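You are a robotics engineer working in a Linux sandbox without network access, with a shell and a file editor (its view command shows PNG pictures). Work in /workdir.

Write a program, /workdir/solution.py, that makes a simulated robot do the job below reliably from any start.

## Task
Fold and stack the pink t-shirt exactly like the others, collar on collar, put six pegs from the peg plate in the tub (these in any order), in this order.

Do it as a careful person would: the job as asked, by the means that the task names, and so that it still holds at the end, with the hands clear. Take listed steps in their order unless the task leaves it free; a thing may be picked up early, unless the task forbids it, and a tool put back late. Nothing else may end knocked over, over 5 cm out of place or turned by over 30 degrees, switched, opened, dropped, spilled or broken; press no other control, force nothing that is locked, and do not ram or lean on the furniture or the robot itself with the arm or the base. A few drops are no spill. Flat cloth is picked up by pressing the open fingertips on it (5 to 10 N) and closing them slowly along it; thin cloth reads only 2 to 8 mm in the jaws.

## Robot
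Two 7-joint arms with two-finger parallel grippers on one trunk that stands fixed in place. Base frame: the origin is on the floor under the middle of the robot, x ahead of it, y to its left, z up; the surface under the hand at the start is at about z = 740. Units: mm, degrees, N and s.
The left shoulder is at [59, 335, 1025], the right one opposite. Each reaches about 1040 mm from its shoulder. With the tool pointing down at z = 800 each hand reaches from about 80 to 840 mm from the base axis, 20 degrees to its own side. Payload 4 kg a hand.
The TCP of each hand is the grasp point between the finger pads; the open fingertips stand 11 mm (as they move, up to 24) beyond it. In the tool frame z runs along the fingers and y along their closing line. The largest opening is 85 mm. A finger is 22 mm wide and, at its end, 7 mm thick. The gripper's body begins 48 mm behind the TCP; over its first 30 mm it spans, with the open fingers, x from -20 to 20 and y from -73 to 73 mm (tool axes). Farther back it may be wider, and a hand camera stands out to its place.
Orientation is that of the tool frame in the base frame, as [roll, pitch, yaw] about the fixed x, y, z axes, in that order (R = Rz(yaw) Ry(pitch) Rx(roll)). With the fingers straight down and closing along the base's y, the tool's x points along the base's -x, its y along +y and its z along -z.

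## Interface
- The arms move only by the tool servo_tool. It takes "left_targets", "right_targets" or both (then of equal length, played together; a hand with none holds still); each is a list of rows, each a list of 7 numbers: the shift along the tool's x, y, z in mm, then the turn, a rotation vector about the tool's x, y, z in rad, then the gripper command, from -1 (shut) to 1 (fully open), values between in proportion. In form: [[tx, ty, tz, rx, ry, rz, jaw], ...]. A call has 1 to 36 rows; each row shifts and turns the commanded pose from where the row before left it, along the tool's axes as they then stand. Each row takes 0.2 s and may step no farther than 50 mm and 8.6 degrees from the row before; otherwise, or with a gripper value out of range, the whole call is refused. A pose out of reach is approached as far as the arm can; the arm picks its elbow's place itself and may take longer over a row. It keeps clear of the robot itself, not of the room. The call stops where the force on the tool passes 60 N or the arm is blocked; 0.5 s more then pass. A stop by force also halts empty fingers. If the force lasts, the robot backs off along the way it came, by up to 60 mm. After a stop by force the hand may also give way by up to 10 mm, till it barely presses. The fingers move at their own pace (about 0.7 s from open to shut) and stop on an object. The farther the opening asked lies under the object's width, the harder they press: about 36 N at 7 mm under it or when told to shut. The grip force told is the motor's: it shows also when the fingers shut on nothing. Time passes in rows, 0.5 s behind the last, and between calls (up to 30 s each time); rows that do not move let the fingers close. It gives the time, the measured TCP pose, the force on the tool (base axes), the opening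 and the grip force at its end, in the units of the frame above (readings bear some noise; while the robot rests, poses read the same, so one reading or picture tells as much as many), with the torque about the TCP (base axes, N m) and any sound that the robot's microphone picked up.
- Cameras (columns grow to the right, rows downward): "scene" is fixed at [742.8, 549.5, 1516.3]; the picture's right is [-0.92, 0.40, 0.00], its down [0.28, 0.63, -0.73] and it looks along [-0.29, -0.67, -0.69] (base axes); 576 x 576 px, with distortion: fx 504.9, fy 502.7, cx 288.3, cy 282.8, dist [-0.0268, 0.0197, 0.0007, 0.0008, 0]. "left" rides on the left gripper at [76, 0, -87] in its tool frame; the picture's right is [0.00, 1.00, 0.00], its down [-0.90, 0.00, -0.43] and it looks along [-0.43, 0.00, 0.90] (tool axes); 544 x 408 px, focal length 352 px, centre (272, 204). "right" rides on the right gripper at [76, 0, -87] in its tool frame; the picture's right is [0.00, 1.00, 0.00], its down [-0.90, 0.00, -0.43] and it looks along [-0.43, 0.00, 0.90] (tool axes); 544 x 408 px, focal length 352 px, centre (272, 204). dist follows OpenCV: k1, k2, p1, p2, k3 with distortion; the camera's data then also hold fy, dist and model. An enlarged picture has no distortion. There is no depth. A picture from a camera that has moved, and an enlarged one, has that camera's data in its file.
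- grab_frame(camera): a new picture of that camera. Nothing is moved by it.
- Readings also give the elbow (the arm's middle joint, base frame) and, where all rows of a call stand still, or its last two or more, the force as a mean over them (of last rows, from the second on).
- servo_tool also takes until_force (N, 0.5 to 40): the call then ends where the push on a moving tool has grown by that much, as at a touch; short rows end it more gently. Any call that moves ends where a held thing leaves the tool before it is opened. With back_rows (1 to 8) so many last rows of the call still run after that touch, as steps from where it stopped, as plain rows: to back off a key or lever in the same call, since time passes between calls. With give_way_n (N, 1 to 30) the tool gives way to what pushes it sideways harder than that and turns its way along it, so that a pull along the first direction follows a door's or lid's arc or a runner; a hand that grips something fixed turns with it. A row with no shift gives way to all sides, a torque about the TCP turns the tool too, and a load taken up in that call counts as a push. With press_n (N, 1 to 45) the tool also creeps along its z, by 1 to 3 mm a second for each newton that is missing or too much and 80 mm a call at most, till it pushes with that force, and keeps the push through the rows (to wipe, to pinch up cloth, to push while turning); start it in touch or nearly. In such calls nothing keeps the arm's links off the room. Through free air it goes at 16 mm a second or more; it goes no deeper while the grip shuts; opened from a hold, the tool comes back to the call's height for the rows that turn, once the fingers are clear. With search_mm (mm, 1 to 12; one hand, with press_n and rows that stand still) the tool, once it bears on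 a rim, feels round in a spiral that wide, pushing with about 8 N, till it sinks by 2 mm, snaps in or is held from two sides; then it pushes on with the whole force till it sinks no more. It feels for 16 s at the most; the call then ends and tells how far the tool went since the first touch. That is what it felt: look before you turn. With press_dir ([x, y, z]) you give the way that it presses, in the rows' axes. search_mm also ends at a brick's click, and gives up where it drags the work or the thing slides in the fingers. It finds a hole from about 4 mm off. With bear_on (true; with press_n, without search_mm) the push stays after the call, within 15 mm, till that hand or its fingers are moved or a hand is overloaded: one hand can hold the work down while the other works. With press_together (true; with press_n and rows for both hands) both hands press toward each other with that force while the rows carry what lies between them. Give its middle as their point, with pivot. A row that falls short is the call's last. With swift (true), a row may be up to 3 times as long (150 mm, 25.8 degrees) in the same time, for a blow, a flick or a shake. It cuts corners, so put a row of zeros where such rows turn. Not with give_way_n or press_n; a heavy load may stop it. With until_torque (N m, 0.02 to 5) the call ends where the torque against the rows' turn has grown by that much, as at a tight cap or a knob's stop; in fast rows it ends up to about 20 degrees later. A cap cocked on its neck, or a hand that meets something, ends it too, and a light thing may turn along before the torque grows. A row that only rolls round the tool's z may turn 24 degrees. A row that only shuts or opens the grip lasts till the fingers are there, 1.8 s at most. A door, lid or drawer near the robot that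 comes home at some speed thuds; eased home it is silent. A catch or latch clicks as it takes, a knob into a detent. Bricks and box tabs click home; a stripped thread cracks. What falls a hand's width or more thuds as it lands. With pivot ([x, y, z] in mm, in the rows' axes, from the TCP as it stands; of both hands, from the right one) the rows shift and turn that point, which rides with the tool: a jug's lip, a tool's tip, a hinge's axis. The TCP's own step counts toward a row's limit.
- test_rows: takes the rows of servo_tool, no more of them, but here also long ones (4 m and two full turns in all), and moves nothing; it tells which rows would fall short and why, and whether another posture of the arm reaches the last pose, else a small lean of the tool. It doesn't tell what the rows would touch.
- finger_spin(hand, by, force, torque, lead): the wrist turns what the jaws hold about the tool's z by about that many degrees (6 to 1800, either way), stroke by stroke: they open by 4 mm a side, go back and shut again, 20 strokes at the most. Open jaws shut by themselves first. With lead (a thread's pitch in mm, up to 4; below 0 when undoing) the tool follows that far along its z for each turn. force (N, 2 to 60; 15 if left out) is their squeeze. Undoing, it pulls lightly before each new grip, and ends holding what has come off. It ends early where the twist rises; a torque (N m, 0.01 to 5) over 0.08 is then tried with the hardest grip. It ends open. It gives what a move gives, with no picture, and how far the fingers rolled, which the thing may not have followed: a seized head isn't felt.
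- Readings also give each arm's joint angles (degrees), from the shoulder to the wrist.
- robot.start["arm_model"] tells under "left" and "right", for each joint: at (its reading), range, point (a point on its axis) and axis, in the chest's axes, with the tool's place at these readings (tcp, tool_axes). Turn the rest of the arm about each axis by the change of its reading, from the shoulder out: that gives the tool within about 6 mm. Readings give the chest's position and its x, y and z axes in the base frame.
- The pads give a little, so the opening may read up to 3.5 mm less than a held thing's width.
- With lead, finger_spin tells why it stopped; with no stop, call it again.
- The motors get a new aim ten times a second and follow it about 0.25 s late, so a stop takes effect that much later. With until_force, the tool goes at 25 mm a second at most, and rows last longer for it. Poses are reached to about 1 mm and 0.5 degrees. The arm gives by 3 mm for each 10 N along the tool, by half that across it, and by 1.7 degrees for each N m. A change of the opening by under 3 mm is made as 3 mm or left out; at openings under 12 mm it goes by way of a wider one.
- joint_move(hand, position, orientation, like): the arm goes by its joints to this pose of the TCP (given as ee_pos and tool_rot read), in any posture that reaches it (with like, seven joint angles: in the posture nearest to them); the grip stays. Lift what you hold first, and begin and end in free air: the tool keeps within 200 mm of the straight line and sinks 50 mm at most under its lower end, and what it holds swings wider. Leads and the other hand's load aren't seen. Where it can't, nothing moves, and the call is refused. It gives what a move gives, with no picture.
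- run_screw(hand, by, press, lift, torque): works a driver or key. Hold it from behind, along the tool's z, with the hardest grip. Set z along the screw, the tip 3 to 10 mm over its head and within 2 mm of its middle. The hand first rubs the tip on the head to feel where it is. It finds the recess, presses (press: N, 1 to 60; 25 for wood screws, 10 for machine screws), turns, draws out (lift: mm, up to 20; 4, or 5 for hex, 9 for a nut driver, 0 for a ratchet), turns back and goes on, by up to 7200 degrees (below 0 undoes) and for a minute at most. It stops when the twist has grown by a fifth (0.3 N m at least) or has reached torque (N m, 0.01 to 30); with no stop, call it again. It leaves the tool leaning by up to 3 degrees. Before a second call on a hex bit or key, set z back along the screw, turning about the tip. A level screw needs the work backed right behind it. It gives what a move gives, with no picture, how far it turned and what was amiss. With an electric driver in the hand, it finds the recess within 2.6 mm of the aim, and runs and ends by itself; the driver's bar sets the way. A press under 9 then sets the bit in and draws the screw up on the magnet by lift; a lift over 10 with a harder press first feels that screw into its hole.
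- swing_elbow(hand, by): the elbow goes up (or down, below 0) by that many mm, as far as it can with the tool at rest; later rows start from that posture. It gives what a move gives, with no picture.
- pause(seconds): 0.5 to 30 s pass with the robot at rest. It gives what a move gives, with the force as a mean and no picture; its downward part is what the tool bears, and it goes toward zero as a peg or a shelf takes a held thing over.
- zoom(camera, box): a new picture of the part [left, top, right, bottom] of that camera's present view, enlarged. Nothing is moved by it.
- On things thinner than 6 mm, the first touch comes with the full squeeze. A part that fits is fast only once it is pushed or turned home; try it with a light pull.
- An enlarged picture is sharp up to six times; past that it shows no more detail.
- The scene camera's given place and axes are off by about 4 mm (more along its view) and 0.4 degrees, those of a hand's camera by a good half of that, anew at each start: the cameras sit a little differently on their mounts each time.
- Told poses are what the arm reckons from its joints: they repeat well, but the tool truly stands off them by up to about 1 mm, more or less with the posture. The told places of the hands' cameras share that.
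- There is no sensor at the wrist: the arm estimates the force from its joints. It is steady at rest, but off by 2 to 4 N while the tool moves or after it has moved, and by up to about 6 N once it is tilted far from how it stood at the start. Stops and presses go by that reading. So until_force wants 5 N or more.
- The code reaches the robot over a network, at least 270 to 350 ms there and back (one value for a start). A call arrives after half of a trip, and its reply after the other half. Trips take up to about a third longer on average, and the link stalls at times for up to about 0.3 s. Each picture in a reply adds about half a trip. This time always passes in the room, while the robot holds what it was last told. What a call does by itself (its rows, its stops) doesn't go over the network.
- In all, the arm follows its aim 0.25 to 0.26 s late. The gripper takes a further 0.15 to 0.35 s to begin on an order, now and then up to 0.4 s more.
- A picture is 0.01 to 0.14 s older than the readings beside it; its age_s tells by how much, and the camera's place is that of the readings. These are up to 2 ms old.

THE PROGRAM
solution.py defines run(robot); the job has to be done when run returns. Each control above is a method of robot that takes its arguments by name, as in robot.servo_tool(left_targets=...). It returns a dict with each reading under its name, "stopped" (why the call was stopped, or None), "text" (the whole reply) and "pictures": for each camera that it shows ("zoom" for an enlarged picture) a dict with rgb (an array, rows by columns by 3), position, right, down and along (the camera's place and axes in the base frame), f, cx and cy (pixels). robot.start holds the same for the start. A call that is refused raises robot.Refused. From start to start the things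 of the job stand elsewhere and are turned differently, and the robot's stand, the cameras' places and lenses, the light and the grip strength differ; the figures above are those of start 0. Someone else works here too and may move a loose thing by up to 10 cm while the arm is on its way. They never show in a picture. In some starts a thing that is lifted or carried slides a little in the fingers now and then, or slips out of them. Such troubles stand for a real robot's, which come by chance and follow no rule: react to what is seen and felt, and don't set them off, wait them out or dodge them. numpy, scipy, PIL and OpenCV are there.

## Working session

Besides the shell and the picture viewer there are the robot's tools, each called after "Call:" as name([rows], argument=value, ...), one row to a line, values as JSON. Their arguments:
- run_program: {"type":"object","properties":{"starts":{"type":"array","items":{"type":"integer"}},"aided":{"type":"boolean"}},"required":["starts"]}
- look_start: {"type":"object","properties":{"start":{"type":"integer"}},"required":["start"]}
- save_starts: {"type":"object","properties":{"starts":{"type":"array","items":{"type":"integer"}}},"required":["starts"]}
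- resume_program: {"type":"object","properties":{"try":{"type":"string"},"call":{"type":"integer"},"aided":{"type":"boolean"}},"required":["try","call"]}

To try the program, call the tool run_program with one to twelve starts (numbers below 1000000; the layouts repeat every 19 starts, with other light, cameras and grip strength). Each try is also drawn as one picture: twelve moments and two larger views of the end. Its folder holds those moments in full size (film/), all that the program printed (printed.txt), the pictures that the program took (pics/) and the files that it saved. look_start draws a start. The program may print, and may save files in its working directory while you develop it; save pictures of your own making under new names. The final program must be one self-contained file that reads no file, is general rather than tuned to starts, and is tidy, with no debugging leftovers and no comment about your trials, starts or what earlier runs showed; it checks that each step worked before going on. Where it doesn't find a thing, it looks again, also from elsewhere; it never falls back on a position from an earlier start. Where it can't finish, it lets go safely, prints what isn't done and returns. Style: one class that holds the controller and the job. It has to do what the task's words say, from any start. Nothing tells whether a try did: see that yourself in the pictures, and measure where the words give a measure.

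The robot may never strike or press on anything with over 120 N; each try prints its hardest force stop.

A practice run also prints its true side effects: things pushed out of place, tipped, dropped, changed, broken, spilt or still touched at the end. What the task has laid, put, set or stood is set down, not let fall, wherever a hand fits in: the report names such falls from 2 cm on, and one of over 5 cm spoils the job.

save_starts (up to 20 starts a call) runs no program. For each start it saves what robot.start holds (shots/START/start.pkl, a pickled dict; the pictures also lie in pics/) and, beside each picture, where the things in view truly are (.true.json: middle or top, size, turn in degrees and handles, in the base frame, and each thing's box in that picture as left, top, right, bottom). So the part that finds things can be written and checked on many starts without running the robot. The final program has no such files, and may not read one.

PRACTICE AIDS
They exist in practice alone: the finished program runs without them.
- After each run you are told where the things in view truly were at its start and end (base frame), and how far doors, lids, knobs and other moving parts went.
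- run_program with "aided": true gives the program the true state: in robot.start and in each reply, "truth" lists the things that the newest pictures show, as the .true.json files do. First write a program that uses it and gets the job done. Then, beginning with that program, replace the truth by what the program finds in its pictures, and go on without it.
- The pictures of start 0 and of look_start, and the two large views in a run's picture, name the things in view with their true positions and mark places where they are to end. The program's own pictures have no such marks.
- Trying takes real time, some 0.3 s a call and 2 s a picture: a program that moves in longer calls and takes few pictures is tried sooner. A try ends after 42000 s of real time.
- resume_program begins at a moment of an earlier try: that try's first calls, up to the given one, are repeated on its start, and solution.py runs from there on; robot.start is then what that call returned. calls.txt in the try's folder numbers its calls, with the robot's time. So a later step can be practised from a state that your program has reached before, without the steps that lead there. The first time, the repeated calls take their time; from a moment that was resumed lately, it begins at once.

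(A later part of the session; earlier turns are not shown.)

```bash
cd /workdir && cat src/d_job.py
```

```text
    # ------------------------------------------------------------ the lie of the table

    def survey(self):
        """Finds the pile and the free stretch of table where the shirt can be spread."""
        for hand, y in (("left", 400), ("right", -200)):
            self.swing(hand, self.pose(hand, (494, y, 1290), 0, 85, (37, 0)))
        for hand in HANDS:
            self.chart(self.picture(hand))
        self.see_pile()
        self.chart(self.views.pop())
        self.plan_spread()
        for opening in (0, 85):
            self.chart(self.view_patch(opening))
        self.plan_spread()

    def see_pile(self):
        guess = self.pile
        for _ in range(4):
            if guess is None:
                guess = self.search(lambda picture: find_pile(picture)[0], "the pile")
            point = np.r_[guess[:2], PILE_TOP]
            self.views.append(self.view(self.best_hand(point), point, 440))
            found, whole = find_pile(self.views[-1])
            tray = find_tray(self.views[-1], found) if whole and norm(found[:2] - guess[:2]) < 50 else None
            if tray is not None:
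                self.pile, self.tray = found, tray
                return
            if found is None:
                self.views.clear()
            guess = found
        raise Mishap("the pile was not found")

    def plan_spread(self):
        """Chooses the frame for the flat shirt: collar away, clear of other things and in reach of both hands."""
        inside = np.stack(np.meshgrid([-100, -35, 35, 100], np.arange(60, 400, 65)), -1).reshape(-1, 2)
        model = np.minimum(np.vstack([SHIRT[::2], inside]), [999, SHIRT_LENGTH - 10])
        necks = self.cells[::2, ::2][self.room[::2, ::2] > 0]
        options = []
        for turn in range(-16, 17, 4):
            spread = necks[:, None] + place(np.array([0, 0, 180 + turn]), model)
            cost = (np.maximum(25 - self.lookup(self.room, spread), 0) ** 2).mean(1) + 0.3 * abs(turn)
            cost += 0.05 * np.maximum(60 - self.lookup(self.room, spread[:, np.abs(model[:, 0]) > 150]).min(1), 0)
            for hand in HANDS:
                far = necks + place(np.array([0, 0, 180 + turn]), (SIDE[hand] * 142, 0))
                cost += 0.25 * np.maximum(norm(far - SHOULDER[hand][:2]) - 930, 0)
            options.append((cost.min(), np.r_[necks[np.argmin(cost)], 180 + turn]))
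        self.plan = min(options, key=lambda option: option[0])[1]
        self.folder = self.best_hand(*(self.spot(u, v) for u in (-150, 150) for v in (100, 400)))

    def spot(self, u, v, height=0):
        return np.r_[place(self.plan, (u, v)), TABLE + height]

    def view_patch(self, opening=85):
        return self.view(self.folder, self.spot(0, 190), 680, opening)

    def see_shirt(self):
        self.ring, _ = find_pink(self.view_patch(), TABLE + 6)
        if self.ring is None:
            raise Mishap("the shirt is not on the free part of the table")

    # ------------------------------------------------------------ handling cloth

    def touch_pose(self, hand, spot, inward, turn, opening, level, slack, beside):
        """The pose whose fingertips stand on a spot and close along the bearing `inward`, ready to turn by `turn`.

        The spot moves inward and the closing line turns as far as reach and nearby things demand.
        With the other hand close `beside` it, the wrist leans away, the more so if its camera faces that hand."""
        inset, off, side, tilt = (a.ravel() for a in np.meshgrid(
            [0, 6, 12, 20, 30, 42], np.arange(-slack, slack + 1, 10), [-90, 90], [0, 8, -8, 16, -16, 24, -24, 30, 36, 42, 48, 54]))
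        out = outward(hand, spot)
        az = out + wrap(inward + off + side - out)
        points = np.c_[spot + inset[:, None] * unit(inward), np.full(len(az), level)]
        edges = np.c_[-9 * np.clip(tilt / 16, -1, 1), 0 * az, np.full(len(az), finger_length(opening))]
        poses = poses_at(points, az, tilt[:, None] * unit(az), opening, edges)
        bulk = [(x * wide, y * (opening / 2 + extra), z) for x in (-1, 1) for y in (-1, 0, 1)
                for wide, extra, z in ((11, 8, finger_length(opening)), (14, 22, -10), (20, 33, -48))]
        bulk += [(x, y, -80) for x in (-38, 60, 100) for y in (-30, 30)]
        bulk = poses[:, None, :3] + np.einsum("nij,kj->nki", tool_axes(poses), np.array(bulk))
        scrape = (np.maximum(10 - self.lookup(self.tip_room, bulk), 0) * (bulk[..., 2] < TABLE + 25)
                  + np.maximum(14 - self.lookup(self.hand_room, bulk), 0) * (bulk[..., 2] < TUB_RIM + 8)).max(1)
        twist = np.maximum(np.abs(az - out), np.abs(az + turn - out))
        cost = (10 * strain(hand, poses) + 6 * scrape + inset + 0.8 * np.abs(off) + 0.5 * np.abs(tilt)
                + 0.1 * twist + 10 * np.maximum(twist - 145, 0))
        for other in beside:
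            facing = unit(az) @ (other - spot) > 0
            cost += 10 * np.maximum(np.where(facing, 30 - tilt, 16 + tilt), 0)
        return poses[np.argmin(cost)]

    def pinch(self, grips, opening=40, bias=1.0, level=TABLE, slack=30, press=3.0):
        """Pinches up cloth; a grip is (spot, bearing into the cloth, turn to follow).

        With a bias of 1 the inner finger stays where it is, so the cloth beyond it is not dragged."""
        touch = {}
        for hand, grip in grips.items():
            beside = [other[0] for other in grips.values() if 0 < norm(other[0] - grip[0]) < 230]
            touch[hand] = self.touch_pose(hand, *grip, opening, level, slack, beside)
        self.move({hand: [self.raised(hand, pose, 170), shifted(pose, (0, 0, 80))] for hand, pose in touch.items()}, 140)
        routes = {}
        for hand, pose in touch.items():
            _, across, fingers = tool_axes(pose).T
            across = across * np.sign(across[:2] @ unit(grips[hand][1]))
            pressed = shifted(pose, (0, 0, -press))
            routes[hand] = [shifted(pose, (0, 0, 16)), (pressed, 10), pressed]
            for gap in [*np.arange(opening - 14, 0, -14), 0, 0, 0]:
                rise = fingers * (finger_length(opening) - finger_length(gap))
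                routes[hand].append(shifted(pressed, rise + across * bias * (opening - max(gap, 4)) / 2, gap))
        self.move(routes)
        self.confirm_grip(grips)

    def confirm_grip(self, hands):
        for _ in range(3):
            if max(self.now[hand + "_opening"] for hand in hands) > 11:
                self.now = self.robot.pause(seconds=0.7)
        if min(self.now[hand + "_opening"] for hand in hands) < EMPTY:
            self.let_go({hand: np.zeros(2) for hand in hands})
            raise Mishap("the fingers caught no cloth")
        self.holding = set(hands)

    def let_go(self, ways, comb=0, opening=40):
        """Opens the hands and draws them off, each its own way; `comb` mm of that stroke the cloth flat."""
        self.holding = set()
        routes = {}
        for hand, way in ways.items():
            start, way = shifted(self.aim[hand], opening=opening), np.r_[way, 0]
            stroke = (shifted(start, way * comb + (0, 0, 2)), 14) if comb else shifted(start, way * 6 + (0, 0, 14))
            routes[hand] = [start, start, stroke, shifted(start, way * (comb + 12) + (0, 0, 60))]
        self.move(routes)

    def arc(self, hand, target, turn, lean, rise, count=7):
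        """Waypoints that carry held cloth over to a target, as a page is turned."""
        start, route = self.tip(hand), []
        for part in np.arange(1, count + 1) / count:
            way = 0.35 * (1 - np.cos(np.pi * part)) + 0.3 * part
            point = start + (target - start) * way + (0, 0, rise * norm(target - start) * np.sin(np.pi * part))
            route.append(self.pose(hand, point, self.aim[hand][3] + turn * way, 0, (1 - way) * self.aim[hand][4:6] + way * np.asarray(lean)))
        return route

    def lay_with_both(self, turns, waypoints, step=45):
        """Lifts what both hands hold and lays it toward the robot; a waypoint is (span, v, height, lean)."""
        ahead = -unit(self.plan[2])
        routes = {hand: [self.pose(hand, self.spot(SIDE[hand] * span / 2, v, height), self.aim[hand][3] + turns[hand], 0, lean * ahead)
                         for span, v, height, lean in waypoints] for hand in HANDS}
        self.move({hand: [shifted(self.aim[hand], (0, 0, 60)), routes[hand][0]] for hand in HANDS})
        self.move({hand: routes[hand][1:] for hand in HANDS}, step)
        self.let_go({hand: -ahead for hand in HANDS})

    # ------------------------------------------------------------ spreading the shirt

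    def draw_out_heap(self):
        """Takes the heap by its crown and trails it over the table, which leaves the sleeves at its tail."""
        def whole_heap(picture):
            ring, whole = find_pink(picture, TABLE + 25)
            return middle(ring) if ring is not None else None

        centre = self.search(whole_heap, "the pink shirt")
        hand = self.best_hand(np.r_[centre, TABLE + 65], self.spot(0, 40, 50))
        for _ in range(3):
            seen = whole_heap(self.view(hand, np.r_[centre, TABLE + 25], 450))
            if seen is None:
                raise Mishap("the pink shirt was not found")
            centre, off = seen, norm(seen - centre)
            if off < 40:
                break
        self.log("heap", centre)
        az = 21
        crown = self.pose(hand, np.r_[centre + 14 * unit(az), HEAP_TOP - 46], az, 85, 35 * unit(az))
        self.move({hand: [shifted(crown, (-50, -15, 120)), shifted(crown, (-30, -10, 50)), (crown, 30), shifted(crown, opening=0)]})
        self.confirm_grip([hand])
        self.move({hand: [shifted(self.aim[hand], (-15, 0, 60)), self.pose(hand, np.r_[centre - (45, 0), 1110], lean=crown[4:6])]}, 100)
        self.trail(hand, -90 + self.plan[2] - 180)

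    def trail(self, hand, az):
        reach = [norm(self.spot(0, 250) - SHOULDER[each]) for each in HANDS]
        u = np.clip(0.1 * (reach[0] - reach[1]), -45, 45)
        self.move({hand: self.pose(hand, self.spot(u, 315, 340), az)}, 100)
        self.move({hand: [self.pose(hand, self.spot(u, v, height)) for v, height in ((315, 246), (175, 136), (35, 46))]})
        self.let_go({hand: np.zeros(2)}, opening=70)

    def spread_by_sleeves(self):
        grips = {}
        for hand in HANDS:
            tip, inward = corner(self.ring, unit(heading(self.plan, (SIDE[hand], 0.55))))
            grips[hand] = (tip + 16 * inward, bearing(inward), 0)
            self.log("sleeve", tip, bearing(inward))
        self.pinch(grips, bias=0.5, slack=70)
        span = self.K["span"]
        self.lay_with_both({hand: 0 for hand in HANDS}, [(span, 110, 420, 30), (span, 45, 385, 45), (span, 85, 305, 45),
                                                         (span, 240, 135, 25), (340, 385, 40, 0), (290, 415, 14, 0)])

    def turn_over_by_hem(self):
        grips = {}
        for hand in HANDS:
            tip, inward = corner(self.ring, unit(heading(self.plan, (0.6 * SIDE[hand], -1))))
            grips[hand] = (tip + 16 * inward, heading(self.plan, (-SIDE[hand], 1)), -90 * SIDE[hand])
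            self.log("hem", local(self.plan, tip), bearing(inward))
        self.pinch(grips, bias=0.5)
        self.lay_with_both({hand: -90 * SIDE[hand] for hand in HANDS}, [(284, *point) for point in self.K["hem"]], self.K["hemstep"])

    # ------------------------------------------------------------ folding

    def track(self, still):
        """Looks again and moves the shirt's frame with the part of the outline that should be unchanged."""
        before = local(self.frame, self.ring[::6])
        self.see_shirt()
        frame, _ = register(before[still(*before.T)], self.ring, self.frame)
        self.log("track", frame - self.frame)
        self.frame = frame

    def edge(self, side, v):
        """How far out the outline lies on one side at a level v."""
        outline = local(self.frame, self.ring)
        level = np.abs(outline[:, 1] - v) < 15
        return (side * outline[level, 0]).max() if level.any() else 0.0

    def fold_side(self, side, line):
        """Folds one side in, so that the outline there comes to lie at u = side * line."""
        K = self.K
        hand, over = self.folder, unit(heading(self.frame, (-side, 0)))
        tip, _ = corner(self.ring, unit(heading(self.frame, (side, -0.15))), local(self.frame, self.ring)[:, 1] < 260)
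        self.pinch({hand: (tip + 13 * over + 4 * unit(self.frame[2]), heading(self.frame, (-side, 0.1)), 0)}, slack=60)
        u, v = local(self.frame, self.tip(hand)[:2])
        target = np.r_[place(self.frame, (side * (2 * line + K["sk"]) - u, v)), TABLE + (18 if side > 0 else 26)]
        self.log("sleeve tip", local(self.frame, tip), "held", u, v, "line", line)
        self.move({hand: self.arc(hand, target, 0, -45 * over, 0.36)}, 35)
        self.let_go({hand: over}, 0, 28)
        self.track(lambda u, v: side * u < 55)
        self.log("edges", [self.edge(side, v) for v in (60, 130, 200, 300, 400)])

        edge = self.edge(side, 405)
        if edge < line + K["hskip"]:
            return
        tip, inward = corner(self.ring, unit(heading(self.frame, (side, 0.7))), local(self.frame, self.ring)[:, 1] > 300)
        turn = -side * 90 * np.clip((edge - line) / 50, 0, 1)
        self.pinch({hand: (tip + 16 * inward, bearing(inward), turn)})
        depth = norm(self.tip(hand)[:2] - tip) / np.sqrt(2)
        unfolded = min(SHIRT_WIDTH / 2, edge + 0.4 * (edge - line))
        target = np.r_[place(self.frame, (side * (2 * line - unfolded + depth), SHIRT_LENGTH - depth)), TABLE + 16]
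        self.log("hem tip", local(self.frame, tip), bearing(inward), "depth", depth, "turn", turn)
        self.move({hand: self.arc(hand, target, turn, -35 * over, 0.42, 5)}, 35)
        self.let_go({hand: over}, 0, 28)
        self.track(lambda u, v: (v < 40) | (side * u < 55))
        self.log("edges", [self.edge(side, v) for v in (60, 130, 200, 300, 400)])

    def pinch_near_end(self, frame, turns, level=TABLE, **options):
        """Takes the end of the shirt that a frame's v points to by its two corners. Gives the places held."""
        outline = local(frame, self.ring)
        end = outline[outline[:, 1] > outline[:, 1].max() - 60, 0]
        grips = {}
        for hand in HANDS:
            u = (end.max() + end.min()) / 2 + SIDE[hand] * max(np.ptp(end) / 2 - self.K["fu"], 63)
            v = outline[np.abs(outline[:, 0] - u) < 12, 1].max()
            grips[hand] = (place(frame, (u, v - 16)), frame[2] + 180, turns[hand])
        self.pinch(grips, level=level, slack=10, **options)
        return np.array([local(frame, self.tip(hand)[:2]) for hand in HANDS])

    def fold_in_half(self):
        """Brings the hem up to the collar with both hands. Where a hand cannot reach so far, the hem is
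        first lifted high enough to draw the whole shirt nearer."""
        K = self.K
        up = -unit(self.frame[2])
        held = self.pinch_near_end(self.frame, dict.fromkeys(HANDS, 0), bias=0.5)
        centre, half_span = (self.edge(1, 100) - self.edge(-1, 100)) / 2, np.ptp(held[:, 0]) / 2
        leans = {hand: self.aim[hand][4:6] + 25 * up for hand in HANDS}
        for draw in (0, 70, 100, 130, 160, 190):
            ends = {hand: np.r_[place(self.frame, (centre + SIDE[hand] * half_span, K["fv"] + draw)), TABLE + 24] for hand in HANDS}
            if all(norm(self.pose(hand, ends[hand], lean=leans[hand])[4:6]) < 64 for hand in HANDS):
                break
        self.log("half", held, centre, "draw", draw)
        if draw:
            self.move({hand: [self.pose(hand, self.tip(hand) + (0, 0, height), lean=self.aim[hand][4:6])
                              for height in (60, 72 + 1.13 * draw, 150)] for hand in HANDS}, 30)
        self.move({hand: self.arc(hand, ends[hand], 0, leans[hand], 0.2 if draw else 0.36, 8) for hand in HANDS}, 35)
        self.let_go({hand: up for hand in HANDS}, K["fcomb"], 34)

    def see_packet(self):
        """The frame of the folded shirt (its middle, with v toward the fold) and its width and length."""
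        self.see_shirt()
        centre, _, _, along = box(self.ring)
        packet = np.r_[centre, self.frame[2] + wrap(along - self.frame[2], 90)]
        size = np.ptp(local(packet, self.ring), axis=0)
        self.log("packet", packet, size, "in frame", local(self.frame, self.ring).min(0), local(self.frame, self.ring).max(0))
        return packet, size

    # ------------------------------------------------------------ stacking

    def plan_tray(self, packet, size):
        """The tray's way to where both hands can lay the shirt on it: it slides, turns on the spot and slides on."""
        home = self.tray
        free = self.table | (np.abs(local(home, self.cells)) < TRAY_HALF + 22).all(-1) | (np.abs(self.cells[..., 0] - self.front + 15) < 35)
        room = clearance(ndimage.binary_closing(free, iterations=4) & (np.abs(local(packet, self.cells)) > size / 2).any(-1))
        spots = self.cells[::3, ::3][room[::3, ::3] > 90]
        spots = spots[local(packet, spots)[:, 0] < 120]
        parts = np.linspace(0, 1, 11)[1:, None, None]

        def crowding(frames):
            return 4 * np.maximum(20 - self.lookup(room, place(frames[..., None, :], TRAY[::5])).min(-1), 0)

        def stretch(frames, hand, u):
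            wrists = place(frames, (u, TRAY_HALF[1] + 60))
            reach = norm(wrists - SHOULDER[hand][:2])
            return np.maximum(285 - reach, 0) + 0.4 * np.maximum(reach - 700, 0) + 3 * np.maximum(self.wall + 90 - wrists[..., 1], 0)

        options = []
        for yaw in (-190, -180, -170, -160):
            ends = np.c_[spots, np.full(len(spots), yaw)]
            cost = crowding(ends) + 0.02 * norm(spots - home[:2]) + 0.4 * abs(yaw + 175)
            for hand, (v, most) in product(HANDS, ((148, 970), (-92, 920))):
                tips = place(ends, (SIDE[hand] * 66, v))
                reach = norm(tips - SHOULDER[hand][:2])
                cost += np.maximum(reach - most, 0) + 0.15 * np.maximum(reach - most + 120, 0) + 0.5 * np.maximum(240 - tips[:, 0], 0)
            for hand, u in product(HANDS, (-78, 78)):
                whole = [0, 0, 360 * (hand == "left")]
                total = cost + stretch(ends, hand, u)
                way = [home, np.c_[spots, np.full(len(spots), home[2])], ends + whole, ends[np.argmin(total)] + whole]
                legs = [(a + parts * (b - a), norm((b - a)[:, :2])) for a, b in zip(way, way[1:])]
                detour = sum((crowding(frames) + stretch(frames, hand, u)).max(0) + 0.02 * length for frames, length in legs)
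                best = np.argmin(detour)
                options.append((total.min() + detour[best], [way[1][best], way[2][best], way[3]]))
        self.log("tray plans", sorted(option[0] for option in options)[:3])
        return min(options, key=lambda option: option[0])[1]

    @staticmethod
    def rim_poses(trays, grip, gap, inside):
        """Poses astride the rim at the tray's collar end, the inner finger so far inside it."""
        u, twist, *lean = grip
        depth = 0.5 + (gap + 7) * np.sin(np.radians(abs(lean[1]))) + 11 * np.sin(np.radians(abs(lean[0])))
        points = np.c_[place(trays, (u, TRAY_HALF[1] - inside)), np.full(len(trays), TABLE + max(depth, 4.5))]
        inner = (0, -np.sin(np.radians(twist)) * gap / 2, finger_length(gap))
        return poses_at(points, trays[:, 2] + twist, place(trays * [0, 0, 1], lean), gap, [inner])

    def slide_tray(self, way):
        """Takes the tray by its rim and slides it through the frames of `way`."""
        trays = [self.tray + [0, 0, way[0][2] - self.tray[2] - wrap(way[0][2] - self.tray[2])]]
        for goal in way:
            change = goal - trays[-1]
            trays.extend(np.linspace(trays[-1], goal, 2 + int(max(norm(change[:2]) / 40, abs(change[2]) / 7)))[1:])
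        trays = np.array(trays)

        def effort(hand, *grip):
            poses = self.rim_poses(trays, grip, 4, 4)
            twist = np.abs(poses[:, 3] - [outward(hand, pose) for pose in poses]).max()
            wall = np.maximum(self.wall + 75 - (poses[:, 1] - WRIST_TO_TCP * tool_axes(poses)[:, 1, 2]), 0)
            return 3 * (strain(hand, poses) + wall).max() + 0.5 * abs(grip[2]) + 2 * (grip[3] + 12) + 0.1 * twist + 5 * max(twist - 135, 0)

        grips = product(HANDS, (-78, 78), (-270, -90, 90, 270), range(-36, 37, 12), (-12, -4))
        hand, *grip = min(grips, key=lambda grip: effort(*grip))
        self.log("tray", trays[0], *way, "grip", hand, grip, effort(hand, *grip))
        astride, held = self.rim_poses(trays[:1], grip, 26, 12)[0], self.rim_poses(trays, grip, 4, 4)
        held[:, 6] = 0
        self.alone(hand, self.raised(hand, astride, 160), astride)
        self.straighten(hand, 30)
        self.move({hand: [self.raised(hand, astride, 75), shifted(astride, (0, 0, 20))]})
        if not self.move({hand: astride}, 8, until_force=10) and self.aim[hand][2] > astride[2] + 3:
            self.move({hand: self.raised(hand, astride, 120)})
            raise Mishap("the fingers did not get round the tray's rim")
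        self.move({hand: [(astride + held[0]) / 2, held[0], held[0], held[0]]})
        self.confirm_grip([hand])
        self.move({hand: list(held[1:])}, 25)
        self.holding = set()
        astride = self.rim_poses(trays[-1:], grip, 20, 8)[0]
        self.move({hand: [astride, astride, (shifted(astride, (0, 0, 25)), 15), self.raised(hand, astride, 110)]})
        self.pile = np.r_[place(trays[-1], local(trays[0], self.pile[:2])), self.pile[2] + trays[-1, 2] - trays[0, 2]]
        self.tray = trays[-1]

    def transfer(self, packet, size):
        """Lifts the folded shirt by its fold and draws it over the collar end of the pile, which turns it face up."""
        K = self.K
        turn = wrap(self.pile[2] - packet[2])
        held = self.pinch_near_end(packet, {hand: turn - outward(hand, self.pile) + outward(hand, packet) for hand in HANDS},
                                   opening=K["top"], bias=K["tbias"])
        offsets = {hand: spot - (0, held[:, 1].mean()) for hand, spot in zip(HANDS, held)}
        pinched = {hand: self.aim[hand] for hand in HANDS}
        start = np.r_[place(packet, (0, held[:, 1].mean())), packet[2]]
        end = np.r_[place(self.pile, (0, K["tend"] - (PILE_LENGTH + size[1]) / 4)), packet[2] + turn]
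        self.log("transfer", held, "turn", turn)

        def carry(stations):
            """A station is the frame between the hands, its height, and how far the fingers trail."""
            return {hand: [self.pose(hand, np.r_[place(frame, offsets[hand]), z], pinched[hand][3] + frame[2] - start[2], 0,
                                     place(frame * [0, 0, 1], local(start * [0, 0, 1], pinched[hand][4:6]) + (0, trail)))
                           for frame, z, trail in stations] for hand in HANDS}

        def along(frame, v):
            return np.r_[place(frame, (0, v)), frame[2]]

        top, beyond = PILE_TOP + 245, along(end, K["tpath"][0][0])
        self.move(carry([(along(start, -25), TABLE + 80, 0), (along(start, -90), TABLE + 230, 0)]
                        + [(frame, top, 0) for frame in np.linspace(along(start, -60), beyond, 7)]), 40)
        self.peek_hang()
        self.move(carry([(along(end, v), PILE_TOP + height, trail) for v, height, trail in K["tpath"]]), 30)
        self.let_go({hand: unit(heading(end, (0.5 * SIDE[hand], -1))) for hand in HANDS}, K["tcomb"], 32)

    def see_stack(self):
        """Looks at the pile with the pink shirt on it. Gives how far the shirt's four sides lie beyond the pile's."""
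        point = np.r_[self.pile[:2], PILE_TOP]
        picture = self.view(self.best_hand(point), point, 440)
        self.ring, _ = find_pink(picture, PILE_TOP + 10)
        tray = find_tray(picture, self.tray)
        if tray is None or self.ring is None:
            raise Mishap("the shirt is not on the pile")
        self.log("tray moved", tray - self.tray)
        self.pile = np.r_[place(tray, local(self.tray, self.pile[:2])), self.pile[2] + tray[2] - self.tray[2]]
        self.tray = tray
        outline = local(self.pile, self.ring)
        beyond = np.array([-outline.min(0), outline.max(0)]) - (PILE_WIDTH / 2, PILE_LENGTH / 2)
        self.log("stacked", self.pile, beyond, "fill", area(self.ring) / np.prod(box(self.ring)[1:3]))
        return beyond

    def stack(self):
        """The pile stands out of one hand's reach and faces away, so its tray is fetched and put back afterwards."""
        self.see_pile()
        home = self.tray
        way = self.plan_tray(*self.see_packet())
        self.slide_tray(way)
        self.see_pile()
        self.transfer(*self.see_packet())
        self.see_stack()
        self.slide_tray([way[1], way[0], home])
        self.see_stack()

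    def do_shirt(self):
        self.draw_out_heap()
        self.see_shirt()
        self.spread_by_sleeves()
        self.see_shirt()
        self.turn_over_by_hem()
        self.see_shirt()
        self.frame, misfit = fit_shirt(self.ring)
        self.log("fit", self.frame - self.plan, misfit.mean())
        if misfit.mean() > 14:
            raise Mishap("the shirt does not lie flat")
        line = self.K["line"]
        self.fold_side(1, line)
        first = np.mean([self.edge(1, v) for v in (130, 250, 380)])
        self.fold_side(-1, line + np.clip(0.5 * (line - first), -10, 10))
        self.fold_in_half()
        self.stack()
```

```bash
cd /workdir && cat src/e_pegs.py && cat devjob.py
```

```text
    # ------------------------------------------------------------ pegs

    def see_tub(self, guess):
        for _ in range(3):
            if guess is None:
                guess = self.search(find_tub, "the tub")
            point = np.r_[guess, TUB_RIM]
            picture = self.view(self.best_hand(point), point, 520)
            guess = find_tub(picture)
            if guess is not None:
                return guess, picture
            self.views.clear()
        raise Mishap("the tub was not found")

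    def loose_pegs(self, picture, tub):
        return [peg for peg in find_pegs(picture) if TUB_RADIUS + 8 < norm(peg[:2] - tub) < 520]

    def peg_pose(self, hand, peg, height, opening):
        out = outward(hand, peg)
        az = out + wrap(peg[2] - out, 180)
        return self.pose(hand, np.r_[peg[:2], PEG_FOOT + height], az, opening, rather=az)

    def take_peg(self, hand, peg, tub):
        """Hovers over the peg till it lies still under the fingers, then grips it across its middle."""
        for _ in range(4):
            hover = self.peg_pose(hand, peg, 125, 31)
            self.move({hand: [shifted(self.aim[hand], (0, 0, max(0, hover[2] - self.aim[hand][2]))), hover]}, 100)
            seen = self.loose_pegs(self.picture(hand), tub)
            if not seen:
                raise Mishap("a peg is not where it was")
            nearest = min(seen, key=lambda other: norm(other[:2] - peg[:2]))
            peg, off = nearest, norm(nearest[:2] - peg[:2])
            if off < 14:
                break
        grip = self.peg_pose(hand, peg, 4, 31)
        self.log("peg", peg, off)
        self.move({hand: shifted(grip, (0, 0, 26))})
        if not self.move({hand: grip}, 12, until_force=10) and self.tip(hand)[2] > PEG_FOOT + 10:
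            self.move({hand: shifted(grip, (0, 0, 120))})
            raise Mishap("the fingers landed on something beside a peg")
        self.move({hand: shifted(self.aim[hand], opening=11)})
        self.move({hand: shifted(self.aim[hand], (0, 0, 125))}, 35)
        if self.now[hand + "_opening"] < 7:
            raise Mishap("a peg was missed")
        self.holding = {hand}

    def put_peg(self, hand, tub, count):
        """Lowers the held peg into the tub, where pegs lie in crossed layers of two. Gives the tub's place."""
        layer, side = divmod(min(count, PEGS - 1), 2)
        width, tilt = self.now[hand + "_opening"], self.aim[hand][4:6] @ unit(self.aim[hand][3])
        az = outward(hand, tub) + (35 if layer % 2 else -35)
        for _ in range(4):
            self.move({hand: self.pose(hand, np.r_[tub, TUB_RIM + 80], az, lean=tilt * unit(az))})
            seen = find_tub(self.picture(hand))
            if seen is None:
                self.move({hand: self.pose(hand, np.r_[tub - 30 * unit(az), TUB_RIM + 260], az)})
                seen = find_tub(self.picture(hand))
            if seen is None:
                raise Mishap("the tub is not where it was")
            tub, off = seen, norm(seen - tub)
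            if off < 20:
                break
        spot = tub + (20 * side - 10) * unit(az + 90)
        height = max(TUB_FLOOR + layer * PEG_HEIGHT + 5, TUB_RIM - 58)
        down = self.pose(hand, np.r_[spot, height], az, lean=tilt * unit(az))
        self.log("tub", tub, off, "layer", layer)
        self.move({hand: [shifted(down, (0, 0, TUB_RIM + 20 - height)), shifted(down, (0, 0, 28))]}, 35)
        self.move({hand: down}, 10, until_force=6)
        self.holding = set()
        opened = shifted(self.aim[hand], opening=width + 7)
        self.move({hand: [opened, opened, (shifted(opened, (0, 0, 25)), 12), shifted(opened, (0, 0, 130))]})
        return tub

    def do_pegs(self):
        tub, picture = self.see_tub(None)
        pegs = self.search(lambda picture: self.loose_pegs(picture, tub) or None, "the peg plate")
        row = np.mean(pegs, 0)[:2]
        count = 0
        for _ in range(PEGS + 1):
            hand = self.best_hand(np.r_[row, PEG_FOOT], np.r_[tub, TUB_FLOOR])
            pegs = self.loose_pegs(self.view(hand, np.r_[row, PEG_FOOT], 520), tub)
            self.log("pegs", len(pegs), hand)
            if not pegs:
                break
            row = np.mean(pegs, 0)[:2]
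            for peg in sorted(pegs, key=lambda peg: (peg[:2] - row) @ unit(pegs[0][2] + 90)):
                try:
                    self.take_peg(hand, peg, tub)
                    tub = self.put_peg(hand, tub, count)
                    count += 1
                except Mishap as mishap:
                    self.log("MISHAP", mishap)
                    self.holding = set()
                    break
        self.see_tub(tub)

    # ------------------------------------------------------------ the job

    def run(self):
        self.survey()
        for name, step in (("the pink shirt", self.do_shirt), ("the pegs", self.do_pegs)):
            try:
                step()
            except Mishap as mishap:
                print(f"Not done: {name} ({mishap})")
                self.let_go({hand: np.zeros(2) for hand in HANDS})


def run(robot):
    Job(robot).run()
import os,re,time,pickle,traceback,sys,numpy as np,cv2
from job import *
import job
K0=dict(span=400,sk=-6,line=92,hskip=14,fu=28,fv=80,fcomb=25,hemstep=45,
 hem=[(-12,470,35),(-10,425,45),(45,400,45),(130,345,40),(260,215,25),(370,70,0),(416,8,0)],
 top=46,tbias=0,tend=20,tpath=[(245,190,0),(190,172,0),(100,105,0),(40,52,0),(0,14,0)],tcomb=0)
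class Spy:
    def __init__(s,robot,d): s.r=robot; s.d=d; s.Refused=robot.Refused; s.start=robot.start
    def __getattr__(s,n):
        def call(**k):
            try: r=getattr(s.r,n)(**k)
            except s.Refused as e: s.d.log('REFUSED',n,str(e)[:200]); raise
            s.d.after(n,k,r); return r
        return call
def stage():
    f=sys._getframe(); names=[]
    while f:
        if f.f_code.co_filename.endswith('job.py') and 'devjob' not in f.f_code.co_filename: names.append(f.f_code.co_name)
        f=f.f_back
    return [n for n in names[::-1] if n not in('run','do_shirt','move','picture','view_patch','view','<listcomp>','<dictcomp>')]
class Dev(Job):
    def __init__(s,robot,K=None):
        s.t0=time.time(); s.f=open('log.txt','a'); s.start=int(re.search(r'start(\d+)',os.getcwd()).group(1)); s.np=0; s.nc=0; s.K=dict(K0,**(K or {})); s.truth={}; s.raw=robot
        Job.__init__(s,Spy(robot,s))
    def log(s,*a):
        def fm(x):
            if isinstance(x,dict): return '{'+' '.join(k[0]+fm(v) for k,v in x.items())+'}'
            if isinstance(x,(list,tuple,np.ndarray)): return '['+' '.join(map(fm,x))+']'
            if isinstance(x,(float,np.floating)): return f'{x:.2f}' if abs(x)<1.5 else f'{x:.0f}'
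            return str(x)
        print('>',*map(fm,a),file=s.f,flush=True)
    def after(s,n,k,l):
        s.nc+=1; st=stage(); i=lambda v:' '.join(str(int(round(x))) for x in v)
        for t in l.get('truth') or []: s.truth[t['name']]=t
        if n in('grab_frame','zoom'):
            p=next(iter(l['pictures'].values())); name=f'p{s.np:02d}_{st[0] if st else "dev"}'; s.np+=1
            pickle.dump({'pic':p,'truth':l.get('truth'),'plan':s.plan,'pile':s.pile,'frame':s.frame,'stage':st},open(name+'.pkl','wb'))
            t=s.truth.get('pink t-shirt'); print(f'{s.nc:3d} PIC',name,('C '+', '.join(i(c) for c in t['own_corners']+[t['neck'],t['centre']])+f" top{t['top_z']:.0f} open{t['lies_open']}") if t and 'peg' not in name else '',file=s.f,flush=True); return
        msg=[(l['stopped'] or '')[:100]]+[k[:12]+':'+str(v)[:140] for k,v in l.items() if 'out of reach' in k or 'sound' in k]
        hs=[h for h in HANDS if h+'_targets' in k or k.get('hand')==h] or HANDS
        print(f"{s.nc:3d} {time.time()-s.t0:4.0f} t{l['time_s']:5.1f} {n[:2]} {'.'.join(x[:9] for x in st):20}",*(f"|{h[0]} {i(l[h+'_ee_pos'])} F {i(l[h+'_contact_force'])} o{l[h+'_opening']:.1f} J {i(l[h+'_joint angles'][::2])}" for h in hs),*msg,file=s.f,flush=True)
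    def peek(s,X,half=170):
        from vis import project
        p=s.raw.start['pictures']['scene']; c=project(p,np.array(X,float)); r=half*p['f']/norm(np.array(X)-p['position'])
        if np.isfinite(c).all():
            c=np.clip(c,r,575-r); s.robot.zoom(camera='scene',box=[int(v) for v in (c[0]-r,c[1]-r,c[0]+r,c[1]+r)])
    def peek_hang(s):
        t=(s.tip('left')+s.tip('right'))/2; s.peek(t-(0,0,100),220)
def guard(fn,K=lambda start:{},cls=Dev):
    def run(robot):
        d=cls(robot); d.K.update(K(d.start)); d.log('K',{})
        print(K(d.start),file=d.f)
        try: fn(d)
        except Exception: print(traceback.format_exc(),file=d.f,flush=True); print('EXC')
    return run
```

```bash
cd /workdir && cat mm.py && cat tmp/last.py && ls runs runs/016* | head -60 && cat fake.py
```

```text
# mm.py RUN patterns res [starts]  -> tmp/v.png ; ortho in plan frame (pile frame for pictures aimed at the pile); scene zooms raw
import sys,glob,os,re,fnmatch
from vis import *
import job
def fortho(p,frame,u0,u1,v0,v1,res,z):
    g=np.stack(np.meshgrid(np.arange(u1,u0,-res),np.arange(v0,v1,res)),-1)
    X=np.dstack([job.place(frame,g),np.full(g.shape[:2],z)])
    uv=np.nan_to_num(project(p,X),nan=-99).astype(np.float32)-0.5
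    return cv2.remap(p['rgb'],uv[...,0],uv[...,1],cv2.INTER_CUBIC)[:,:,::-1].copy()
def tile(f,res,B=(-270,270,-50,490)):
    d=pickle.load(open(f,'rb')); p=d['pic']; H=int(np.ceil((B[3]-B[2])/res))
    if p['rgb'].shape[:2]!=(408,544) or p['f']>420:
        return cv2.resize(p['rgb'][:,:,::-1],(H,H),interpolation=cv2.INTER_AREA)
    c=np.array(p['position'])+np.array(p['along'])*(760-p['position'][2])/p['along'][2]
    if d['pile'] is not None and np.hypot(*(c[:2]-d['pile'][:2]))<170:
        fr=d['pile']+[0,0,180]; r=340/H; im=fortho(p,fr,-170,170,-170,170-1e-6,r,797)
        cv2.rectangle(im,(int((170-94.5)/r),int((170-114.5)/r)),(int((170+94.5)/r),int((170+114.5)/r)),(0,255,0),1); return im
    return fortho(p,d['plan'],*B,res,746)
if __name__=='__main__':
    run,pat,res=sys.argv[1],sys.argv[2].split(','),float(sys.argv[3]); rows=[]
    only=[int(a) for a in sys.argv[4:]]; per=int(os.environ.get('PER',1)); B=eval(os.environ.get('B','(-270,270,-50,490)'))
    for r in sorted(glob.glob(f'runs/{run}_start*'),key=lambda r:int(r.split('start')[1])):
        s=int(r.split('start')[1]); ims=[]
        if only and s not in only: continue
        for q in pat:
            q,_,ix=q.partition(':'); fs=sorted(glob.glob(f'{r}/p*{q}*.pkl'))
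            if ix: fs=fs[int(ix):][:1] if abs(int(ix))<=len(fs) else []
            for f in fs:
                im=tile(f,res,B); cv2.putText(im,f'{s} '+os.path.basename(f)[1:-4][:12],(2,12),0,.4,(0,255,255),1); ims.append(im)
        if ims: H=min(i.shape[0] for i in ims); rows.append(np.hstack([i[:H] for i in ims]))
    W=max(r.shape[1] for r in rows); H=max(r.shape[0] for r in rows); rows=[np.pad(r,((0,H-r.shape[0]),(0,W-r.shape[1]),(0,0))) for r in rows]
    while len(rows)%per: rows.append(0*rows[0])
    cv2.imwrite('tmp/v.png',np.vstack([np.hstack(rows[i:i+per]) for i in range(0,len(rows),per)]))
import sys,glob; sys.path.insert(0,'/workdir')
from mm import *
run=sys.argv[1]; rows=[]
for s in sys.argv[3:]:
    fs=sorted(glob.glob(f'runs/{run}_start{s}/p*.pkl')); ims=[]
    for i in map(int,sys.argv[2].split(',')):
        im=tile(fs[i],1.0,(-150,150,-30,270)); cv2.putText(im,f'{s} '+os.path.basename(fs[i])[1:-4][:12],(2,12),0,.4,(0,255,255),1); ims.append(im[:300,:300])
    rows.append(np.vstack(ims))
cv2.imwrite('tmp/v.png',np.hstack(rows))
runs:
002_start0
003_start0
004_start0
005_start0
005_start1
005_start12
005_start13
005_start17
005_start2
006_start0
006_start19
006_start38
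006_start57
007_start0
007_start19
007_start38
007_start57
007_start76
007_start95
008_start0
008_start11
008_start114
008_start133
008_start152
008_start171
008_start19
008_start38
008_start57
008_start6
008_start76
008_start95
009_start0
009_start1
009_start10
009_start11
009_start2
009_start3
009_start4
009_start5
009_start6
009_start7
009_start8
009_start9
010_start12
010_start13
010_start14
010_start15
010_start16
010_start17
010_start18
011_start0
011_start10
011_start11
011_start2
011_start4
011_start6
012_start13
012_start17
013_start0
# dry run against canned pictures of a survey run: catches exceptions, shows plans and routes
import sys,os,pickle,glob,numpy as np,cv2
sys.path.insert(0,'/workdir')
from scipy.spatial.transform import Rotation as Ro
from job import *
from dev import OFF
class Fake:
    class Refused(Exception): pass
    def __init__(s,start):
        s.start=pickle.load(open(f'/workdir/shots/{start%19}/start.pkl','rb')); s.st={k:v for k,v in s.start.items() if k!='pictures'}; s.st['stopped']=None; s.off=np.array(OFF[start%19]); s.k=0
        r=glob.glob(f'/workdir/runs/0[01][09]_start{start%19}')[0]; s.P={os.path.basename(f)[1:-4]:pickle.load(open(f,'rb'))['pic'] for f in glob.glob(r+'/p*.pkl')}
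        s.cloth=[pickle.load(open(f,'rb'))['pic'] for f in sorted(glob.glob('/workdir/runs/008_start19/p0[0-6]*.pkl'))+['/workdir/runs/008_start171/p06f.pkl']*9]
    def servo_tool(s,**k):
        for h in HANDS:
            rows=k.get(h+'_targets')
            if not rows: continue
            assert len(rows)<=36
            R=Ro.from_euler('xyz',s.st[h+'_tool_rot'],degrees=True); p=np.array(s.st[h+'_ee_pos'],float); m=3 if k.get('swift') else 1; n=len(rows)
            for r in rows:
                assert np.isfinite(r).all() and np.linalg.norm(r[:3])<=50*m and np.degrees(np.linalg.norm(r[3:6]))<=8.6*m,r
                p=p+R.apply(r[:3]); R=R*Ro.from_rotvec(r[3:6]); z=R.apply([0,0,1]); d=norm(p-310*z-SHOULDER[h])
                if not 250<d<730: s.bad=max(getattr(s,'bad',0),abs(d-490)-240); print('  STRAIN',h,p.round(),round(d),__import__('devjob').stage())
            s.st[h+'_ee_pos']=list(p); s.st[h+'_tool_rot']=list(R.as_euler('xyz',degrees=True)); s.st[h+'_opening']=max(8,42.5*(r[6]+1))
        s.st['time_s']+=.2*n+.8; return dict(s.st)
    def joint_move(s,hand,position,orientation,like):
        s.st[hand+'_ee_pos']=position; s.st[hand+'_tool_rot']=orientation; s.st[hand+'_joint angles']=like; s.st['time_s']+=7; return dict(s.st)
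    def zoom(s,camera,box): return dict(s.st,pictures={'zoom':s.P['02s']})
    def pause(s,seconds): return dict(s.st)
    def grab_frame(s,camera):
        import devjob; st=devjob.stage(); d=sys._getframe(1).f_locals['s'].d
        if 'see_shirt' in st or st==['stack']:
            p=dict(s.cloth[s.k]); s.k+=1; p['position']=np.array(p['position'])+np.r_[d.plan[:2]-[720,-335],0]
        elif 'see_pile' in st: p=s.P['04pile'] if 'sweep' not in st else s.P['03s']
        elif st[0]=='draw_out_heap': p=s.P['00s' if s.off[1]>=100 else '01s']
        elif st[0]=='survey': p=s.P[('00s' if camera=='left' else '01s') if d.plan is None else '05patch']
        else: p=s.P['06pegs']
        return dict(s.st,pictures={camera:p})
if __name__=='__main__':
    import solution
    for st in map(int,sys.argv[1:]):
        os.makedirs(f'/tmp/fake_start{st}',exist_ok=True); os.chdir(f'/tmp/fake_start{st}'); os.system('rm -f *'); f=Fake(st); solution.run(f); print(st,round(f.st['time_s']))
```

```bash
cd /workdir && PER=3 python3 mm.py 016 'see_shirt:0,see_shirt:1,see_shirt:2' 2.6 && python3 -c "
import cv2; print(cv2.imread('/workdir/tmp/v.png').shape)"
```

```text
(832, 1872, 3)
```

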